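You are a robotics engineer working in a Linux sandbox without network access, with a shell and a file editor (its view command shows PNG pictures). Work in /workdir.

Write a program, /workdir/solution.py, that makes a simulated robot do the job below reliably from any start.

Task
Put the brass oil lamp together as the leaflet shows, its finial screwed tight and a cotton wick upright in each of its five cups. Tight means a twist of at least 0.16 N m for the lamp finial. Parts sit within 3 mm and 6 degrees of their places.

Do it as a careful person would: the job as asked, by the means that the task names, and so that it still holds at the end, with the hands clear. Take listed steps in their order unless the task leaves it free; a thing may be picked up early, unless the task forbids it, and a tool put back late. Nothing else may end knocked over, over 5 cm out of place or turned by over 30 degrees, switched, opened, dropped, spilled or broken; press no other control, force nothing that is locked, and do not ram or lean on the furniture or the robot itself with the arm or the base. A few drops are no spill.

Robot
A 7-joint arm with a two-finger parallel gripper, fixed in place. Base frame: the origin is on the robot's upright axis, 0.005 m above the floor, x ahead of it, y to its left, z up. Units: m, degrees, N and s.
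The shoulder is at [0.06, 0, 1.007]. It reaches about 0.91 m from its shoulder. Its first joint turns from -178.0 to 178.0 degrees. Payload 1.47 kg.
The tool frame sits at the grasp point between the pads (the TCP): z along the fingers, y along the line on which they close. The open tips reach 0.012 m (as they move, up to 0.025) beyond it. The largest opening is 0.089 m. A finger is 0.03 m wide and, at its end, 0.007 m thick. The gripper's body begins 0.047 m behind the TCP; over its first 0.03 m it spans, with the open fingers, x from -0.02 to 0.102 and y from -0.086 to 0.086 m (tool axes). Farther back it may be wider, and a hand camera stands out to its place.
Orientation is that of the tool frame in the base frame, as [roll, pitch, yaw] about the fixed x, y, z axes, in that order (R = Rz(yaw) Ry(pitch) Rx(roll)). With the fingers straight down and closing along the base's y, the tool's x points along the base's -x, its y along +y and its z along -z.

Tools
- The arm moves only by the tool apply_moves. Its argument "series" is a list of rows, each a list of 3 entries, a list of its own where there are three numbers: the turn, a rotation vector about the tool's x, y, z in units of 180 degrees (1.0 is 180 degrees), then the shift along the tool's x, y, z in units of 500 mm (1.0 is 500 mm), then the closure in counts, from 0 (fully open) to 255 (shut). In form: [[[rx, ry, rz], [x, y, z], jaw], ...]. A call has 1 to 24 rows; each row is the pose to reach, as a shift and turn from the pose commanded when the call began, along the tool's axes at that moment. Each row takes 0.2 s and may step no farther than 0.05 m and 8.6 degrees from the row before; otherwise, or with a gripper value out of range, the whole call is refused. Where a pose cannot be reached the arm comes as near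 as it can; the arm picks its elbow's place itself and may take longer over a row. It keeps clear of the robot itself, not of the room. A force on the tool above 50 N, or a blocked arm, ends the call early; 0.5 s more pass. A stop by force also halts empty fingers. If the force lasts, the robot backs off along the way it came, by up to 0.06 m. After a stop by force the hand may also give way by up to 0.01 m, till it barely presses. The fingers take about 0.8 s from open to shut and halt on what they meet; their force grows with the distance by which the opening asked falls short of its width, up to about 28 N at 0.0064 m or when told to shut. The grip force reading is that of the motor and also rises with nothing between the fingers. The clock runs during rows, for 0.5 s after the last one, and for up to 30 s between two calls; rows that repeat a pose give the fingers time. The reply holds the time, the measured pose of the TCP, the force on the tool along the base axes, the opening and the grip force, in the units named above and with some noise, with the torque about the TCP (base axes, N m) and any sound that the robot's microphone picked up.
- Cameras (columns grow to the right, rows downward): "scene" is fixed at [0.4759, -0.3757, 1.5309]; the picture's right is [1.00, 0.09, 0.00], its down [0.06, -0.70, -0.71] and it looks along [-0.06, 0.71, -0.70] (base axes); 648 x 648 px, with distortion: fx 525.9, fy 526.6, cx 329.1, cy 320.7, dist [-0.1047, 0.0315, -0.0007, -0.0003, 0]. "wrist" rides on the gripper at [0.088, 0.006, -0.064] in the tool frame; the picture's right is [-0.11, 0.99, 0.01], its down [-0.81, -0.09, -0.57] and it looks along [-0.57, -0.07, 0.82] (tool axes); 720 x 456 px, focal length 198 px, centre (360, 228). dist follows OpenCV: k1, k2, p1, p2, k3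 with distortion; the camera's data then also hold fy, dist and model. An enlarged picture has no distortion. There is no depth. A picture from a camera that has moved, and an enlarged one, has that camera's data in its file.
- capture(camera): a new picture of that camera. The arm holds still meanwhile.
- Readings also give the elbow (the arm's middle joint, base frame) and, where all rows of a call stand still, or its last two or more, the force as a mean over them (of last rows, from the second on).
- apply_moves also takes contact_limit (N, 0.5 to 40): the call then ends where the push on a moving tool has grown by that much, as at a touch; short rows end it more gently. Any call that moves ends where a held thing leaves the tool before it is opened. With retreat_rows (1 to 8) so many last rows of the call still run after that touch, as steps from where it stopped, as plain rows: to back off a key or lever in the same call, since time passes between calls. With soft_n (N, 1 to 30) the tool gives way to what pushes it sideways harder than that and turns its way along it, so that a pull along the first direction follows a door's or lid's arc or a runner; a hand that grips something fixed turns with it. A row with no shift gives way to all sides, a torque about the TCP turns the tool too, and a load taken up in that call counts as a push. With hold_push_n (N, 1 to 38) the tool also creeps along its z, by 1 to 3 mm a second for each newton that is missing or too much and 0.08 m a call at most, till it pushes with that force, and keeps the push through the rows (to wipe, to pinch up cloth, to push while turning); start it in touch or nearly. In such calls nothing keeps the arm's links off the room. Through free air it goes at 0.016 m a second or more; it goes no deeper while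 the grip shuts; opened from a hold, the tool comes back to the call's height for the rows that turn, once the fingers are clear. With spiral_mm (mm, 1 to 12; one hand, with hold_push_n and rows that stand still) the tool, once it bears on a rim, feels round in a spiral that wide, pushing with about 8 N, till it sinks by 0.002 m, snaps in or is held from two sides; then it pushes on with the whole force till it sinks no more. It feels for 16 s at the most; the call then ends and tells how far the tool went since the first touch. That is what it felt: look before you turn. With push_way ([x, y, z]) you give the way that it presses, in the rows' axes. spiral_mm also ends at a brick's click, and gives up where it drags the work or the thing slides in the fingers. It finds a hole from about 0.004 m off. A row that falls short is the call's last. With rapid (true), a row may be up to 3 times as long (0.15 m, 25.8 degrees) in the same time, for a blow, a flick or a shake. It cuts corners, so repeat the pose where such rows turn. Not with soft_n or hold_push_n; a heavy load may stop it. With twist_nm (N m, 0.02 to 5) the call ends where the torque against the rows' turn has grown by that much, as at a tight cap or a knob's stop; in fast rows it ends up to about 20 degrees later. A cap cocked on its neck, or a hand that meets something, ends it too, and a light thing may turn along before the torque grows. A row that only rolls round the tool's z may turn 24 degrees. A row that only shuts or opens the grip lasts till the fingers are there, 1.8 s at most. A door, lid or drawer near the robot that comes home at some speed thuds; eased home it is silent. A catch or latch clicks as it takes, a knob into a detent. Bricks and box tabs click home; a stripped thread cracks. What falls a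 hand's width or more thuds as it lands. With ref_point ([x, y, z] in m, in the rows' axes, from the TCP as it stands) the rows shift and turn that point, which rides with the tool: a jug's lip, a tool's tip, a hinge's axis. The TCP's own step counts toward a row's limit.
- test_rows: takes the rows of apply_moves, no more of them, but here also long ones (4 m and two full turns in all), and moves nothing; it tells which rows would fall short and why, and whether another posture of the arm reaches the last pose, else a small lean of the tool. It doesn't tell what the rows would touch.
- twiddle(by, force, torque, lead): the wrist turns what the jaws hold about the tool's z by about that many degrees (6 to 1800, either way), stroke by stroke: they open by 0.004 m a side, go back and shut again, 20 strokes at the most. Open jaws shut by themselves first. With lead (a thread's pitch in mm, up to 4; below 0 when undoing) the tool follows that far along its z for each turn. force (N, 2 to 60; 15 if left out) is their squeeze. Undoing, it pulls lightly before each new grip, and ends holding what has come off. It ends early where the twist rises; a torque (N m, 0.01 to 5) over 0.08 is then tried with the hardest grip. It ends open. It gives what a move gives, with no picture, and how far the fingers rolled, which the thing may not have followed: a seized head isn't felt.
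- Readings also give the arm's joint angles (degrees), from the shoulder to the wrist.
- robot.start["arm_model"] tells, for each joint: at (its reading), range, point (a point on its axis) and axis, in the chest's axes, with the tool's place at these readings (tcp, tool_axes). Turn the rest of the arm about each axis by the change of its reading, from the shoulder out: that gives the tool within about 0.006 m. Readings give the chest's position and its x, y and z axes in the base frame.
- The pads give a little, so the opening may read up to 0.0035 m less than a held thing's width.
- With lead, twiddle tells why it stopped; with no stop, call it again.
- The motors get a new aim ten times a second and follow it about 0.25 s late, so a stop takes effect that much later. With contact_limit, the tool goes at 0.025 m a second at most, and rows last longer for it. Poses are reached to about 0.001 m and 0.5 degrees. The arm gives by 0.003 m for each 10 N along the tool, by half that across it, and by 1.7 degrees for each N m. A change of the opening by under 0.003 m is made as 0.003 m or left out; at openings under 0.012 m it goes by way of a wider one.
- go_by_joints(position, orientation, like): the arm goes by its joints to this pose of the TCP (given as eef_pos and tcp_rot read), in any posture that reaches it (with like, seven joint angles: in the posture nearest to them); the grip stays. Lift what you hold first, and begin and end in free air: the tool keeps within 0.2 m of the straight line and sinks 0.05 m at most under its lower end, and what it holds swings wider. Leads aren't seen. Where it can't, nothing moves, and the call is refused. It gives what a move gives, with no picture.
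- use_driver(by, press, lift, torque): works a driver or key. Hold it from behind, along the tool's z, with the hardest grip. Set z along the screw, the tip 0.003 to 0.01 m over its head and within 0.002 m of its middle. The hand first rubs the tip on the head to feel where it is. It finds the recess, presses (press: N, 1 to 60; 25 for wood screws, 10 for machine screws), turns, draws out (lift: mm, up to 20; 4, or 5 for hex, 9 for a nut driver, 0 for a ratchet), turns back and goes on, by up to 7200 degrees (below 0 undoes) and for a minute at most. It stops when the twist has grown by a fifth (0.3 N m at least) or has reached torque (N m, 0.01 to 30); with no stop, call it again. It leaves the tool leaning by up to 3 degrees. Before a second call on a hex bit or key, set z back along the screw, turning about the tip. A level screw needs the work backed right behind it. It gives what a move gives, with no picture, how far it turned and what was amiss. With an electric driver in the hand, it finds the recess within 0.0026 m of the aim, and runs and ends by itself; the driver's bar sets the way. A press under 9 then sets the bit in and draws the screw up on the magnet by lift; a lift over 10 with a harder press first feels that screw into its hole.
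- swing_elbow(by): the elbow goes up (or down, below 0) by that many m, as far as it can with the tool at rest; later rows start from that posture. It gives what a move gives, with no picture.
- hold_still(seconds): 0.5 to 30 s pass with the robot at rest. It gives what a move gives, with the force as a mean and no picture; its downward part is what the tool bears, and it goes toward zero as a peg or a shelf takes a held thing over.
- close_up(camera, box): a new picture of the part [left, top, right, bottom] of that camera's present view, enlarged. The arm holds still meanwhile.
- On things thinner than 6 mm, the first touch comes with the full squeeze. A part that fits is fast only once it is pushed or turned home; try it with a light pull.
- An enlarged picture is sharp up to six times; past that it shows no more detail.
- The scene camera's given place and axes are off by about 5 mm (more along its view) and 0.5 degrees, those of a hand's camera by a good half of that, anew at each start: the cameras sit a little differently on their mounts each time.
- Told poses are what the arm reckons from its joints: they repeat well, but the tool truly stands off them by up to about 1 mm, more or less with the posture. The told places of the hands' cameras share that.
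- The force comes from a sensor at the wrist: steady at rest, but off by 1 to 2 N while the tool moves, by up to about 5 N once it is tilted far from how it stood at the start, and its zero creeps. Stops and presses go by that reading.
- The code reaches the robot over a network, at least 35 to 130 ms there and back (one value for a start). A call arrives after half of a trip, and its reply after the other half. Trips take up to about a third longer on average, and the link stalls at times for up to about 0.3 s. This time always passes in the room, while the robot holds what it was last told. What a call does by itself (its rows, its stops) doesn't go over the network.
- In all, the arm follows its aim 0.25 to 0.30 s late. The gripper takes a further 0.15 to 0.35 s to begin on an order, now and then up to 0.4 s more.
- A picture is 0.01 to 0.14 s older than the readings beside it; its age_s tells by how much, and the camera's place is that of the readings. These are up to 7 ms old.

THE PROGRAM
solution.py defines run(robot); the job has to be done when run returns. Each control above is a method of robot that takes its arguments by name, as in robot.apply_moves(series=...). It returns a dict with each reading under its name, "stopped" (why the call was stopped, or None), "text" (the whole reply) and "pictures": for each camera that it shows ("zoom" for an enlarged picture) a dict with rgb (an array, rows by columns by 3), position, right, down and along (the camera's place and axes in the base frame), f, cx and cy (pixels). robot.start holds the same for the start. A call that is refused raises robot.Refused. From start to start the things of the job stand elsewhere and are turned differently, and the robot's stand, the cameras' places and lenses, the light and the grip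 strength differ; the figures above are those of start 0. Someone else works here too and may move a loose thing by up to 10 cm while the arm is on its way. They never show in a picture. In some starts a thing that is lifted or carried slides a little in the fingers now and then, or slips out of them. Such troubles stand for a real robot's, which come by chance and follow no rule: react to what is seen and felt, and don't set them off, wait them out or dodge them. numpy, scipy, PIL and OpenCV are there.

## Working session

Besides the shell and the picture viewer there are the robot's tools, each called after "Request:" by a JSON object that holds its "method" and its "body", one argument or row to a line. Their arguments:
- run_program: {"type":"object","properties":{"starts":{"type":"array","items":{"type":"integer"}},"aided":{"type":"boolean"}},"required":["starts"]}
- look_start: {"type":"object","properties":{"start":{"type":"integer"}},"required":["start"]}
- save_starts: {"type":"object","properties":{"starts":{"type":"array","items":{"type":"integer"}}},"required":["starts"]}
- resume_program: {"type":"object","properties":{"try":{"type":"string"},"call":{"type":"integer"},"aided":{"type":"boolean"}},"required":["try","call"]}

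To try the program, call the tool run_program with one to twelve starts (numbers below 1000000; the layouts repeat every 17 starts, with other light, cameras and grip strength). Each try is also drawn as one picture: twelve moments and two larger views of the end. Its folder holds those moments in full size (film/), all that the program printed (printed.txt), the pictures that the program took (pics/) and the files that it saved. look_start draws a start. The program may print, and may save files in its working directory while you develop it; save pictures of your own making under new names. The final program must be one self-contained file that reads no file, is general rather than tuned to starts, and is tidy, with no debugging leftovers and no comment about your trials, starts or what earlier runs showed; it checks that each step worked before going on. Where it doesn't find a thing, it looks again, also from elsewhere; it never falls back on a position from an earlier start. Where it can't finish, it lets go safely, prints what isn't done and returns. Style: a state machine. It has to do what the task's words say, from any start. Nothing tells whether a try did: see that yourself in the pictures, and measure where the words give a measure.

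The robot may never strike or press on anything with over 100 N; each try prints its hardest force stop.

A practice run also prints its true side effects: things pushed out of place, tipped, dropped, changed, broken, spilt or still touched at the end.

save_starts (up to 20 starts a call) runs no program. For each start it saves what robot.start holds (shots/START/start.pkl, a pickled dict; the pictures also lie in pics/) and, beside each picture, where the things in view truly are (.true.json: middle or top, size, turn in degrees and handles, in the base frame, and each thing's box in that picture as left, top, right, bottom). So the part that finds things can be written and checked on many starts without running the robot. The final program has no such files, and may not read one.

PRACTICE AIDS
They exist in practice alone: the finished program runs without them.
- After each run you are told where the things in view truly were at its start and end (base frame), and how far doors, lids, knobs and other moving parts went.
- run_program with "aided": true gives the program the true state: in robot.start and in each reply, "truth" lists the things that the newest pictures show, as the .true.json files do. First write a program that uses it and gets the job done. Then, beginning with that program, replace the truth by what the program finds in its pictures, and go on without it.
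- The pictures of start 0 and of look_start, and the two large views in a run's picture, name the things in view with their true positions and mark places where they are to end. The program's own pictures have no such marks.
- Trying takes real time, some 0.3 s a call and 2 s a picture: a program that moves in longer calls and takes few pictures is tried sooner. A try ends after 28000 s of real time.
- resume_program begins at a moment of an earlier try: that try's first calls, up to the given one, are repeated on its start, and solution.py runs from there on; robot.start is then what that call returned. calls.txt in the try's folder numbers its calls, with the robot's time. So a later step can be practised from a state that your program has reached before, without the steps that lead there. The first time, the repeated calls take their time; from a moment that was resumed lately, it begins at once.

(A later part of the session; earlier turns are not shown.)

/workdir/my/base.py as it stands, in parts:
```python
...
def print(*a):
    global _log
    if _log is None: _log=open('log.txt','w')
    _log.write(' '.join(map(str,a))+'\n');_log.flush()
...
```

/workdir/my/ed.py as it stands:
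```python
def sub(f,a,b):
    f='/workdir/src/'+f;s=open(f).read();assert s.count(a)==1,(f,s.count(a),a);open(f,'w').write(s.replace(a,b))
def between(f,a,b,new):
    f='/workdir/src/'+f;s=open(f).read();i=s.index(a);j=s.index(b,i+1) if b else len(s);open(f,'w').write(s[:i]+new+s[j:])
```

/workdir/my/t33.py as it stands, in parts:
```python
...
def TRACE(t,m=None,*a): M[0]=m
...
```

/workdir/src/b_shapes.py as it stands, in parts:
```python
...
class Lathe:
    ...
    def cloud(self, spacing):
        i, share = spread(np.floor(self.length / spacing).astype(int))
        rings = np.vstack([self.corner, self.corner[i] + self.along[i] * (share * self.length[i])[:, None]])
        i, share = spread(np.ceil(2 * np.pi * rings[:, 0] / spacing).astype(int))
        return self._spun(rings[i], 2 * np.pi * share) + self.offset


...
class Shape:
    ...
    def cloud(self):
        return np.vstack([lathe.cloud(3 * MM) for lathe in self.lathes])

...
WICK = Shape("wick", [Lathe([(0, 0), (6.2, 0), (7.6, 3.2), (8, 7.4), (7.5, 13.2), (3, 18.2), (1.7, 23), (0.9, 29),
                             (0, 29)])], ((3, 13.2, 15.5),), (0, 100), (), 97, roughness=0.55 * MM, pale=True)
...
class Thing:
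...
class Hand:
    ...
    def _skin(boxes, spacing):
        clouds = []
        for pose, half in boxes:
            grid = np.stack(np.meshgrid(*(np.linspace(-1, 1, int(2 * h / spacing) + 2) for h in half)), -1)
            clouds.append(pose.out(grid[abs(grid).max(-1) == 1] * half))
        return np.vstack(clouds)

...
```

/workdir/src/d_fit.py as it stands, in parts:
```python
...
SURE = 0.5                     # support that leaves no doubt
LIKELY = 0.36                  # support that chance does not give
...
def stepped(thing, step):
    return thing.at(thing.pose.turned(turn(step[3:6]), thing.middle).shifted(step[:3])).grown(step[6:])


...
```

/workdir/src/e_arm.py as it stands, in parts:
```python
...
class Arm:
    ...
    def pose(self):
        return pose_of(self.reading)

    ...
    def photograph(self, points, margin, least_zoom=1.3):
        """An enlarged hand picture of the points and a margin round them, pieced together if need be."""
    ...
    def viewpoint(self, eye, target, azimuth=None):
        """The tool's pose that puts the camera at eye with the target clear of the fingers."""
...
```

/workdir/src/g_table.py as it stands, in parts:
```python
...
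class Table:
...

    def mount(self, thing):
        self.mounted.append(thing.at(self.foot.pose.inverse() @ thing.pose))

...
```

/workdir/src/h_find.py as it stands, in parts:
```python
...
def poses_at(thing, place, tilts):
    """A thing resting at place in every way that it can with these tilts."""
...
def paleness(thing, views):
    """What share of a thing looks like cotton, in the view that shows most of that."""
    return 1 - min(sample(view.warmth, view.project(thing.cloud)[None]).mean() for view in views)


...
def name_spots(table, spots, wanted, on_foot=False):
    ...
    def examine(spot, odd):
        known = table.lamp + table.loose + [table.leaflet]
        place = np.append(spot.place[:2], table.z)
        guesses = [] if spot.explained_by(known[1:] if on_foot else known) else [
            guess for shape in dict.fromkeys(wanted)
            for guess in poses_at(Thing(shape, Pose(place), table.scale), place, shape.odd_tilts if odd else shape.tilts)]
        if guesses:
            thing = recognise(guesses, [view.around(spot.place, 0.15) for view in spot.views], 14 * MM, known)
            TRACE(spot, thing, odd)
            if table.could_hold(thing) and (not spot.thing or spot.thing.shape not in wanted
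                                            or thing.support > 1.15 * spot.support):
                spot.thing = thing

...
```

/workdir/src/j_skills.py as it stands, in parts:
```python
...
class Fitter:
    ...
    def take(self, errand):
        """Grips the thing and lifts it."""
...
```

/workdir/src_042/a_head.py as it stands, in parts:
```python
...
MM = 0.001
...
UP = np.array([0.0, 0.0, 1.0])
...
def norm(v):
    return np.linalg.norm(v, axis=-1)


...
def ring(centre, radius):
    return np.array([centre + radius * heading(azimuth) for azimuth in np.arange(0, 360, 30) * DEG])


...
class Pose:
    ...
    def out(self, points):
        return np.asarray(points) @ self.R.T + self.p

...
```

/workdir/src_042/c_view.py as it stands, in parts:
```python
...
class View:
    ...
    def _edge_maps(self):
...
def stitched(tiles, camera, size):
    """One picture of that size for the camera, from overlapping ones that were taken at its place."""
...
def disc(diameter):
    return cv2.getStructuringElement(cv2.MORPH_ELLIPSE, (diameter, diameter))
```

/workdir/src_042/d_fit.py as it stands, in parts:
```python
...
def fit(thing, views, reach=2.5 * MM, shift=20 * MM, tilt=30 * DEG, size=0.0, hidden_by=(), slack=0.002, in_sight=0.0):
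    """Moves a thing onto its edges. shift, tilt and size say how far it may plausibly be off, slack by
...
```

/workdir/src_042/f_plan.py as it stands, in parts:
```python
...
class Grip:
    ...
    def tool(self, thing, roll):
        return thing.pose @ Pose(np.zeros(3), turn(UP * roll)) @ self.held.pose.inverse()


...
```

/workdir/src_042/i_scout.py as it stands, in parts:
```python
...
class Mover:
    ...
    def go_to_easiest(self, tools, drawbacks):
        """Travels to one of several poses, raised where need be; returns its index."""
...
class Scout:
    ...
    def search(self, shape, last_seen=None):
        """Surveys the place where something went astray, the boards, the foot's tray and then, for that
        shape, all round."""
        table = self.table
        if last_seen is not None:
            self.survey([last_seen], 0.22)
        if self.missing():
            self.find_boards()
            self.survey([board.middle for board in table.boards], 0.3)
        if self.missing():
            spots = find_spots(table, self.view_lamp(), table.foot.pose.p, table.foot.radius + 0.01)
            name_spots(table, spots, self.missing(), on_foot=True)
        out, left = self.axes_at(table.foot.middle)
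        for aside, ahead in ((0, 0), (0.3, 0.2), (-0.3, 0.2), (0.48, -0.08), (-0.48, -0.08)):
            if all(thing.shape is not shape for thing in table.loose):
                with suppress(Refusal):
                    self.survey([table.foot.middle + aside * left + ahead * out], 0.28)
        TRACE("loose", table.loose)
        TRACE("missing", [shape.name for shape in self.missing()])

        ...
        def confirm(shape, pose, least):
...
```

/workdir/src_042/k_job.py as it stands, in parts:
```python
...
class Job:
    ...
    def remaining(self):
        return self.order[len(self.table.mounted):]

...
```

```bash
cd /workdir; cat src/k_job.py; cat my/t47.py my/t48.py my/par.sh my/trace.py my/ed.py; ls runs
```

```text
# ---------------------------------------------------------------- the job

MOST_ATTEMPTS = 12             # detours and setbacks for one part
DETOUR_COST = 5                # of putting a part down and taking it anew, in the planner's measure


class Job:
    """The state machine. Each state is a method that returns the next state, or None at the end."""

    def __init__(self, robot):
        self.arm = Arm(robot)
        self.table = Table(Thing(FOOT, Pose(UP * ROUGH_TABLE_HEIGHT), 1.0), self.arm.model.shoulder)
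        self.mover = Mover(self.arm, self.table)
        self.planner = self.mover.planner
        self.scout, self.fitter = Scout(self.mover, self.table), Fitter(self.mover, self.table)
        self.order = list(PARTS)   # as the leaflet has them, once it is read
        self.errand = None
        self.last_seen = None      # where a part was left or lost
        self.deliveries = 0        # of the part in the hand
        self.twist_reached = False
        self.attempts = Counter()

    @property
    def remaining(self):
        return self.order[len(self.table.mounted):]

    @property
    def finial_loose(self):
        below, top = ([None] + self.table.stack)[-2:]
        return top.shape is FINIAL and not (self.twist_reached and top.pose.p[2] < below.top[2] + 2 * MM)

    def run(self):
        state = self.get_bearings
        while state:
            TRACE("STATE", (state.__name__, self.arm.reading["time"]))
            try:
                state = state()
            except (Setback, ValueError, cv2.error) as setback:
                print(f"Setback: {setback}.")
                TRACE("SETBACK", setback)
                state = self.once_more(self.recover)

    def once_more(self, state):
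        self.attempts[len(self.remaining)] += 1
        return state if self.attempts[len(self.remaining)] < MOST_ATTEMPTS else self.finish

    def get_bearings(self):
        self.scout.measure_foot()
        self.order[:len(STEM)] = self.scout.read_leaflet()
        return self.search

    def search(self):
        shape, last_seen, self.last_seen = self.remaining[0], self.last_seen, None
        self.scout.search(shape, last_seen)
        if all(thing.shape is not shape for thing in self.table.loose):
            self.table.phantoms.clear()
            raise Setback(f"the {shape.name} isn't to be seen")
        return self.choose

    def choose(self):
        """Plans how to bring the next part to the lamp, or else to where it is easier to take.
        What is about to fall off a board is first put in a safer place."""
        TRACE("store", self)
        table, self.errand = self.table, None
        if self.finial_loose:
            return self.tighten
        if not self.remaining:
            return self.finish
        things = sorted((thing for thing in table.loose if thing.shape is self.remaining[0]), key=lambda thing: -thing.tilt)
        if not things or self.last_seen is not None:
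            return self.search
        rescues = (self.plan(thing, self.goals_aside) for thing in table.loose if table.teeters(thing))
        self.errand = first(rescues) or first(self.errand_for(thing) for thing in things)
        TRACE("errand", self.errand)
        return self.take if self.errand else self.work_free

    def errand_for(self, thing):
        direct = self.plan(thing, self.goals_on_lamp)
        surcharge = DETOUR_COST * (1 + self.attempts[len(self.remaining)] / 2)
        detour = None if direct and direct.cost < surcharge + 2 else self.plan(thing, self.goals_aside)
        return direct if not detour or (direct and direct.cost < detour.cost + surcharge) else detour

    def plan(self, thing, ends):
        return first(self.planner.plan(thing, goals, self.arm.joints, sill) for goals, sill in ends(thing))

    def goals_on_lamp(self, thing):
        """Where a thing may be let go, the best first, each with the height over its base that the pads must keep."""
        table = self.table
        if thing.shape is WICK:
            empty = [cup for cup in table.cups if all(norm(other.pose.p - cup) > 0.02 for other in table.lamp)]
            for fall in (1.5 * MM, 3.5 * MM, 5 * MM):
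                yield ([thing.at(Pose(cup + UP * fall)) for cup in empty],
                       (CUP_RIM - CUP_FLOOR) * table.scale - fall - 0.5 * MM)
        elif thing.shape is FINIAL:
            yield [thing.at(table.seat)], -0.02
        else:
            for slide in (0.0, 12 * MM, 30 * MM):
                yield [thing.at(table.seat.shifted(UP * slide))], -slide

    def goals_aside(self, thing):
        places, lying = list(self.table.free_places(thing)), thing.shape.lying * DEG
        for tilt, fall in ((0, 0), (lying, 0), (lying, 3 * MM)) if places else ():
            yield [thing.resting(place + UP * fall, tilt, self.arm.model.bearing(place) + side * 100 * DEG)
                   for place in places for side in (1, -1)], 0.0

    def work_free(self):
        """Moves a part that can't be gripped away from what is next to it."""
        shape = self.remaining[0]
        stroke = first(self.planner.stroke(thing, self.arm.joints) for thing in self.table.loose if thing.shape is shape)
        if not stroke:
            raise Setback(f"the {shape.name} can't be gripped")
        self.fitter.stroke(*stroke)
        self.last_seen = self.arm.pose.p
        return self.once_more(self.search)

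    def take(self):
        self.fitter.take(self.errand)
        self.deliveries = 0
        to_lamp = norm((self.errand.leave.thing.middle - self.table.foot.middle) * LEVEL) < self.table.foot.radius
        return self.deliver if to_lamp else self.set_aside

    def deliver(self):
        self.deliveries += 1
        skills = {WICK: self.fitter.plant, FINIAL: self.fitter.perch}
        skills.get(self.errand.thing.shape, self.fitter.thread)(self.errand)
        return self.inspect

    def set_aside(self):
        self.fitter.put_down(self.errand.grip, self.errand.leave)
        self.last_seen = self.errand.leave.thing.middle
        return self.once_more(self.inspect)

    def tighten(self):
        self.twist_reached = self.fitter.tighten(self.table.stack[-1])
        return self.once_more(self.inspect)

    def inspect(self):
        self.scout.review_lamp(self.order)
        return self.choose

    def recover(self):
        """Backs off after a setback. A part in the hand gets a second try and then goes back where it was."""
        arm, errand, place = self.arm, self.errand, self.arm.pose.p
        if self.table.leaflet is None:
            return self.get_bearings
        if errand:
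            self.planner.shunned.append(min(errand.take.tool, errand.leave.tool, key=lambda tool: norm((tool.p - place)[:2])))
            if arm.held and arm.opening > errand.grip.width / 2:
                if self.deliveries == 1:
                    return self.deliver
                self.errand = replace(errand, leave=errand.take)
                return self.set_aside
            arm.held, self.errand = None, None
            arm.set_opening(max(arm.opening, errand.grip.loose))
        self.last_seen = place
        return self.inspect

    def finish(self):
        try:
            if self.arm.held:
                self.fitter.put_down(self.errand.grip, self.errand.take)
            self.mover.rise()
            self.mover.relax(self.arm.joints[0])
        except Setback as setback:
            print(f"While withdrawing: {setback}.")
        undone = [f"the {shape.name} isn't in its place" for shape in self.remaining]
        undone += ["the finial isn't tight"] * self.finial_loose
        print("Not done: " + "; ".join(undone) + "." if undone else "The lamp is put together.")


def run(robot):
    Job(robot).run()
__name__='x';exec(open('/workdir/my/sim.py').read())
import re,types
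NS=types.SimpleNamespace
for r in sys.argv[1:]:
    for f in sorted(glob.glob(f'runs/{r}/d*_seen.pkl')):
        d=pickle.load(open(f,'rb'));h,s=un(d['what']);V=un(d['views'])
        F=Fitter.__new__(Fitter);F.close_look=lambda t:V[0];F.table=NS(loose=[],distrust=lambda t:0)
        try: g=F.locate(NS(thing=h,take=NS(thing=h)))
        except Setback: print(f[6:8]+f[14:16],f[18:21],h.shape.name[:4],'NO %.2f %.2f'%(h.support,s.support));continue
        if norm(g.middle-s.middle)>.0006: print(f[6:8]+f[14:16],f[18:21],h.shape.name[:4],round(h.tilt/DEG),'%.2f>%.2f'%(s.support,g.support),((g.middle-h.middle)*1000).round(1),flush=True)
__name__='x';exec(open('/workdir/my/sim.py').read())
from collections import defaultdict
D=defaultdict(list)
for r in sorted(os.listdir('runs')):
    if r[:3] not in('037','040','042','043'): continue
    for f in sorted(glob.glob(f'runs/{r}/d*_seen.pkl')):
        d=pickle.load(open(f,'rb'));h,s=un(d['what'])
        if s.support<.45 or (h.pale and len(D['wick',0])>30 and h.tilt<.1): continue
        V=un(d['views']);g=fit(s,V,3*MM,shift=.01,tilt=0 if h.standing else (.05,.05,.3),in_sight=.3)
        D[h.shape.name,int(h.tilt>.5)].append(((g.middle-h.middle)[2]*1000,s.support,g.support))
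for k,v in sorted(D.items()): v=np.array(v);print(k,len(v),'dz',np.percentile(v[:,0],[10,50,90]),'sup',np.median(v[:,1:],0))
#!/bin/bash
export OMP_NUM_THREADS=1 OPENBLAS_NUM_THREADS=1
f=$1;shift;a=("$@");n=${#a[@]};h=$(((n+1)/2))
python3 $f ${a[@]:0:$h} > /tmp/o1 2>&1 &
python3 $f ${a[@]:$h} > /tmp/o2 2>&1
wait;cat /tmp/o1 /tmp/o2
import pickle,time
LOG=open('log.txt','w');NP=[0];T0=time.time()
np.set_printoptions(precision=2,suppress=True,linewidth=200)
def log(*a): print(*[round(float(x),3) if isinstance(x,(float,np.floating)) else x for x in a],file=LOG,flush=True)
def pk(t):
    if isinstance(t,Thing): return ('T',t.shape.name,t.pose.p,t.pose.R,t.scale,t.support)
    if isinstance(t,Slab): return ('S',t.pose.p,t.pose.R,t.half,t.ruling,t.pale,t.support)
    if isinstance(t,View): return dict(png=cv2.imencode('.png',t.rgb)[1],pose=(t.pose.p,t.pose.R),focal=t.focal,centre=t.centre,tool=(t.tool.p,t.tool.R),opening=t.opening,held=pk(t.held),valid=None if t.valid is None else cv2.imencode('.png',t.valid)[1])
    if isinstance(t,list): return [pk(x) for x in t]
    return t
def desc(t):
    if isinstance(t,Thing): return f'{t.shape.name}@{(t.middle*1000).round(1)} tilt {t.tilt/DEG:.1f} s {t.scale:.3f} sup {t.support:.2f}'
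    if isinstance(t,Slab): return f'slab@{(t.middle*1000).round(1)} {(t.half*1000).round(1)} sup {t.support:.2f}'
    if isinstance(t,list): return ' | '.join(str(desc(x)) for x in t)
    return t
def TRACE(tag,what=None,views=()):
    if not isinstance(tag,str): return
    if tag=='store': return store(what.table,what.arm,f'state{len(what.table.mounted)}.pkl')
    if tag=='errand' and what is None: return
    if tag=='errand':
        e=what;a=e.grip.held.axis;what=f'{desc(e.thing)} lean {np.degrees(np.arctan2(a[0],-a[2])):.0f} at {e.grip.held.pose.p*1000} w {e.grip.width*1000:.1f} cost {e.grip.cost:.1f} {e.take.cost:.1f} {e.leave.cost:.1f} to {e.leave.thing.pose.p*1000} {np.degrees(e.take.joints).round()} {np.degrees(e.leave.joints).round()}'
    if tag=='SETBACK' and not isinstance(what,Setback):
        import traceback;traceback.print_exc()
    if tag=='STATE':
        import resource;what=(*what,resource.getrusage(resource.RUSAGE_SELF).ru_maxrss//1024)
    if tag=='icons': what=np.diag(what)*1000
    if views:
        NP[0]+=1;pickle.dump(dict(tag=tag,what=pk(what),views=pk(list(views))),open(f'd{NP[0]:03d}_{tag}.pkl','wb'))
    log(f'[{time.time()-T0:.0f}s]',NP[0] if views else '',tag,desc(what[-1] if tag=='lamp' else what))
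def store(T,arm,name='state.pkl'):
    pickle.dump(dict(err=(arm.mount_error.p,arm.mount_error.R),foot=pk(T.foot),loose=pk(T.loose),mounted=pk(T.mounted),boards=pk(T.boards),leaflet=pk(T.leaflet),truth=arm.robot.start.get('truth')),open(name,'wb'))
def sub(f,a,b):
    f='/workdir/src/'+f;s=open(f).read();assert s.count(a)==1,(f,s.count(a),a);open(f,'w').write(s.replace(a,b))
def between(f,a,b,new):
    f='/workdir/src/'+f;s=open(f).read();i=s.index(a);j=s.index(b,i+1) if b else len(s);open(f,'w').write(s[:i]+new+s[j:])
026_start0
026_start3
026_start6
026_start7
027_start0
027_start3
027_start6
027_start7
028_start1
028_start11
028_start13
028_start2
028_start3
028_start4
028_start5
028_start9
030_start4
031_start11
031_start13
031_start3
031_start4
031_start5
031_start6
032_start37
032_start42
032_start44
032_start46
032_start48
032_start49
032_start50
032_start55
033_start42
034_start42
035_start42
036_start42
037_start51
037_start52
037_start53
037_start54
037_start58
037_start59
037_start60
037_start72
038_start60
040_start56
040_start57
040_start60
040_start61
040_start62
040_start63
040_start64
040_start65
040_start66
040_start67
041_start64
042_start56
042_start60
042_start68
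042_start69
042_start70
042_start71
042_start73
042_start74
042_start75
042_start76
043_start77
043_start78
043_start79
043_start80
043_start81
043_start82
043_start83
043_start84
043_start85
043_start86
043_start87
043_start89
```

```bash
cd /workdir; cp -r src src_043b; python3 - <<'E'
exec(open('my/ed.py').read())
between('j_skills.py','''        seen, raised = (fit(thing, [view], 5 * MM''','''        TRACE("seen"''','''        others = [other for other in self.table.loose if other is not errand.thing]
        leeway = dict(tilt=0 if thing.standing else (0.05, 0.05, 0.3), hidden_by=others, in_sight=0.3)
        seen = fit(thing, [view], 5 * MM, shift=(0.01, 0.01, MM), **leeway)
        if seen.support < 0.6 * thing.support:             # its height may have been misjudged
            raised = fit(thing, [view], 5 * MM, shift=0.01, **leeway)
            seen = raised if raised.support > 1.2 * seen.support else seen
''')
E
bash my/build.sh; time bash my/par.sh my/t47.py $(ls runs | grep -E '^04[023]')
```

```text
4382 044 wick NO 0.85 0.10
4384 014 wide 0 0.37>0.95 [-0.2 -1.3  3.8]
4384 029 wide 0 0.40>0.87 [ 0.3 -0.7  3.3]
4384 044 wide 0 0.46>0.95 [-0.3 -0.8  2.6]
4386 014 wide 0 0.35>0.91 [-0.2 -0.3  3.5]
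4386 027 wide NO 0.37 0.25
4386 032 wide 0 0.41>0.95 [0.4 0.2 2.7]
4386 046 wide 0 0.33>0.96 [-0.2 -0.4  3.5]
4386 060 wide 0 0.37>0.91 [ 0.5 -0.2  3.6]
real	0m12.217s
user	0m20.572s
sys	0m2.556s
```

```bash
cd /workdir; cat > my/final.py <<'E'
import glob,re,ast
s=''.join(open(f).read() for f in sorted(glob.glob('/workdir/src/*.py')))
s=''.join(l for l in s.splitlines(True) if not re.match(r'\s*TRACE\(',l))
assert 'TRACE' not in s
ast.parse(s)
open('/workdir/my/final_solution.py','w').write(s)
for i,l in enumerate(s.splitlines(),1):
    if len(l)>120: print(i,len(l),l)
names={}
t=ast.parse(s)
for n in ast.walk(t):
    if isinstance(n,(ast.FunctionDef,ast.ClassDef)): names[n.name]=n.lineno
    if isinstance(n,(ast.Module,ast.ClassDef)):
        for b in n.body:
            if isinstance(b,ast.Assign):
                for x in b.targets:
                    if isinstance(x,ast.Name): names[x.id]=b.lineno
            if isinstance(b,ast.AnnAssign): names[b.target.id]=b.lineno
    if isinstance(n,(ast.Import,ast.ImportFrom)):
        for a in n.names: names[a.asname or a.name]=n.lineno
    if isinstance(n,ast.Attribute) and isinstance(n.ctx,ast.Store): names[n.attr]=n.lineno
for k,v in names.items():
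    if len(re.findall(r'\b'+re.escape(k)+r'\b',s))<2: print('unused',k,v)
for f in ast.walk(t):
    if isinstance(f,ast.FunctionDef):
        st={n.id for n in ast.walk(f) if isinstance(n,ast.Name) and isinstance(n.ctx,ast.Store)}|{a.arg for a in f.args.args}
        ld={n.id for n in ast.walk(f) if isinstance(n,ast.Name) and isinstance(n.ctx,ast.Load)}
        u=st-ld-{'_','self'}
        if u: print('unused local',f.name,f.lineno,u)
print(len(s.splitlines()),'lines')
E
python3 my/final.py; python3 -m pyflakes my/final_solution.py 2>&1 | head
```

```text
452 121         return np.vstack([self._skin(self.boxes[9:10], 24 * MM), self._skin(self.boxes[6:9] + self.boxes[10:], 15 * MM)])
582 121             near, far = (cv2.dilate(self._edge_maps[-1], disc(2 * k + 1)) for k in ((tolerance + 1) // 2, tolerance + 1))
698 121         thing, slips, drift = stepped(thing, step[:len(leeway)]), slips + step[len(leeway):].reshape(-1, 3), drift + step
964 122         return stitched(tiles, replace(tiles[0], focal=lens.focal * zoom, centre=(lens.centre - low) * zoom), span * zoom)
1588 122             for guess in poses_at(Thing(shape, Pose(place), table.scale), place, shape.odd_tilts if odd else shape.tilts)]
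1683 122         self.go_to_easiest([self.arm.viewpoint(eye + shift * out, target, azimuth) for shift in shifts], 15 * abs(shifts))
1760 122         eyes = [centre + (np.clip(reach, 0.42, 0.56) - reach) * out + side * across + 0.42 * UP for side in (0.13, -0.13)]
1838 122             confirm(WICK, Pose(cup), LIKELY if paleness(Thing(WICK, Pose(cup), table.scale), views) > 0.4 else 1.1 * SURE)
1946 121             views.append(arm.photograph([*ring(target - UP * 0.015, 0.025), *arm.pose.out(arm.held.cloud[::20])], 0.015))
2140 124         things = sorted((thing for thing in table.loose if thing.shape is self.remaining[0]), key=lambda thing: -thing.tilt)
2179 121         stroke = first(self.planner.stroke(thing, self.arm.joints) for thing in self.table.loose if thing.shape is shape)
2217 126             self.planner.shunned.append(min(errand.take.tool, errand.leave.tool, key=lambda tool: norm((tool.p - place)[:2])))
unused __matmul__ 89
2242 lines
python3.13: No module named pyflakes
```

```bash
cd /workdir; python3 - <<'E'
exec(open('my/ed.py').read())
sub('b_shapes.py','''        return np.vstack([self._skin(self.boxes[9:10], 24 * MM), self._skin(self.boxes[6:9] + self.boxes[10:], 15 * MM)])
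''','''        wrist, rest = self.boxes[9:10], self.boxes[6:9] + self.boxes[10:]
        return np.vstack([self._skin(wrist, 24 * MM), self._skin(rest, 15 * MM)])
''')
sub('c_view.py','''            near, far = (cv2.dilate(self._edge_maps[-1], disc(2 * k + 1)) for k in ((tolerance + 1) // 2, tolerance + 1))
''','''            near, far = (cv2.dilate(self._edge_maps[-1], disc(2 * radius + 1))
                         for radius in ((tolerance + 1) // 2, tolerance + 1))
''')
sub('d_fit.py','''        thing, slips, drift = stepped(thing, step[:len(leeway)]), slips + step[len(leeway):].reshape(-1, 3), drift + step
''','''        thing, drift = stepped(thing, step[:len(leeway)]), drift + step
        slips = slips + step[len(leeway):].reshape(-1, 3)
''')
sub('e_arm.py','''        return stitched(tiles, replace(tiles[0], focal=lens.focal * zoom, centre=(lens.centre - low) * zoom), span * zoom)
''','''        camera = replace(tiles[0], focal=lens.focal * zoom, centre=(lens.centre - low) * zoom)
        return stitched(tiles, camera, span * zoom)
''')
sub('h_find.py','''            guess for shape in dict.fromkeys(wanted)
            for guess in poses_at(Thing(shape, Pose(place), table.scale), place, shape.odd_tilts if odd else shape.tilts)]
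''','''            guess for shape in dict.fromkeys(wanted) for guess in
            poses_at(Thing(shape, Pose(place), table.scale), place, shape.odd_tilts if odd else shape.tilts)]
''')
sub('i_scout.py','''        self.go_to_easiest([self.arm.viewpoint(eye + shift * out, target, azimuth) for shift in shifts], 15 * abs(shifts))
''','''        tools = [self.arm.viewpoint(eye + shift * out, target, azimuth) for shift in shifts]
        self.go_to_easiest(tools, 15 * abs(shifts))
''')
sub('i_scout.py','''        eyes = [centre + (np.clip(reach, 0.42, 0.56) - reach) * out + side * across + 0.42 * UP for side in (0.13, -0.13)]
        views = []
''','''        overhead = centre + (np.clip(reach, 0.42, 0.56) - reach) * out + 0.42 * UP
        eyes, views = [overhead + side * across for side in (0.13, -0.13)], []
''')
sub('i_scout.py','''            confirm(WICK, Pose(cup), LIKELY if paleness(Thing(WICK, Pose(cup), table.scale), views) > 0.4 else 1.1 * SURE)
''','''            pale = paleness(Thing(WICK, Pose(cup), table.scale), views) > 0.4
            confirm(WICK, Pose(cup), LIKELY if pale else 1.1 * SURE)
''')
sub('j_skills.py','''            views.append(arm.photograph([*ring(target - UP * 0.015, 0.025), *arm.pose.out(arm.held.cloud[::20])], 0.015))
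''','''            subject = [*ring(target - UP * 0.015, 0.025), *arm.pose.out(arm.held.cloud[::20])]
            views.append(arm.photograph(subject, 0.015))
''')
sub('k_job.py','''        things = sorted((thing for thing in table.loose if thing.shape is self.remaining[0]), key=lambda thing: -thing.tilt)
''','''        things = sorted(table.all_loose(self.remaining[0]), key=lambda thing: -thing.tilt)
''')
sub('k_job.py','''for thing in self.table.loose if thing.shape is shape)
        if not stroke''','''for thing in self.table.all_loose(shape))
        if not stroke''')
sub('k_job.py','''        if all(thing.shape is not shape for thing in self.table.loose):
''','''        if not self.table.all_loose(shape):
''')
sub('i_scout.py','''            if all(thing.shape is not shape for thing in table.loose):
''','''            if not table.all_loose(shape):
''')
sub('g_table.py','''    def mount(self, thing):
''','''    def all_loose(self, shape):
        return [thing for thing in self.loose if thing.shape is shape]

    def mount(self, thing):
''')
sub('k_job.py','''            self.planner.shunned.append(min(errand.take.tool, errand.leave.tool, key=lambda tool: norm((tool.p - place)[:2])))
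''','''            ends = errand.take.tool, errand.leave.tool
            self.planner.shunned.append(min(ends, key=lambda tool: norm((tool.p - place)[:2])))
''')
E
python3 my/final.py; bash my/build.sh
```

```text
unused __matmul__ 89
2253 lines
```

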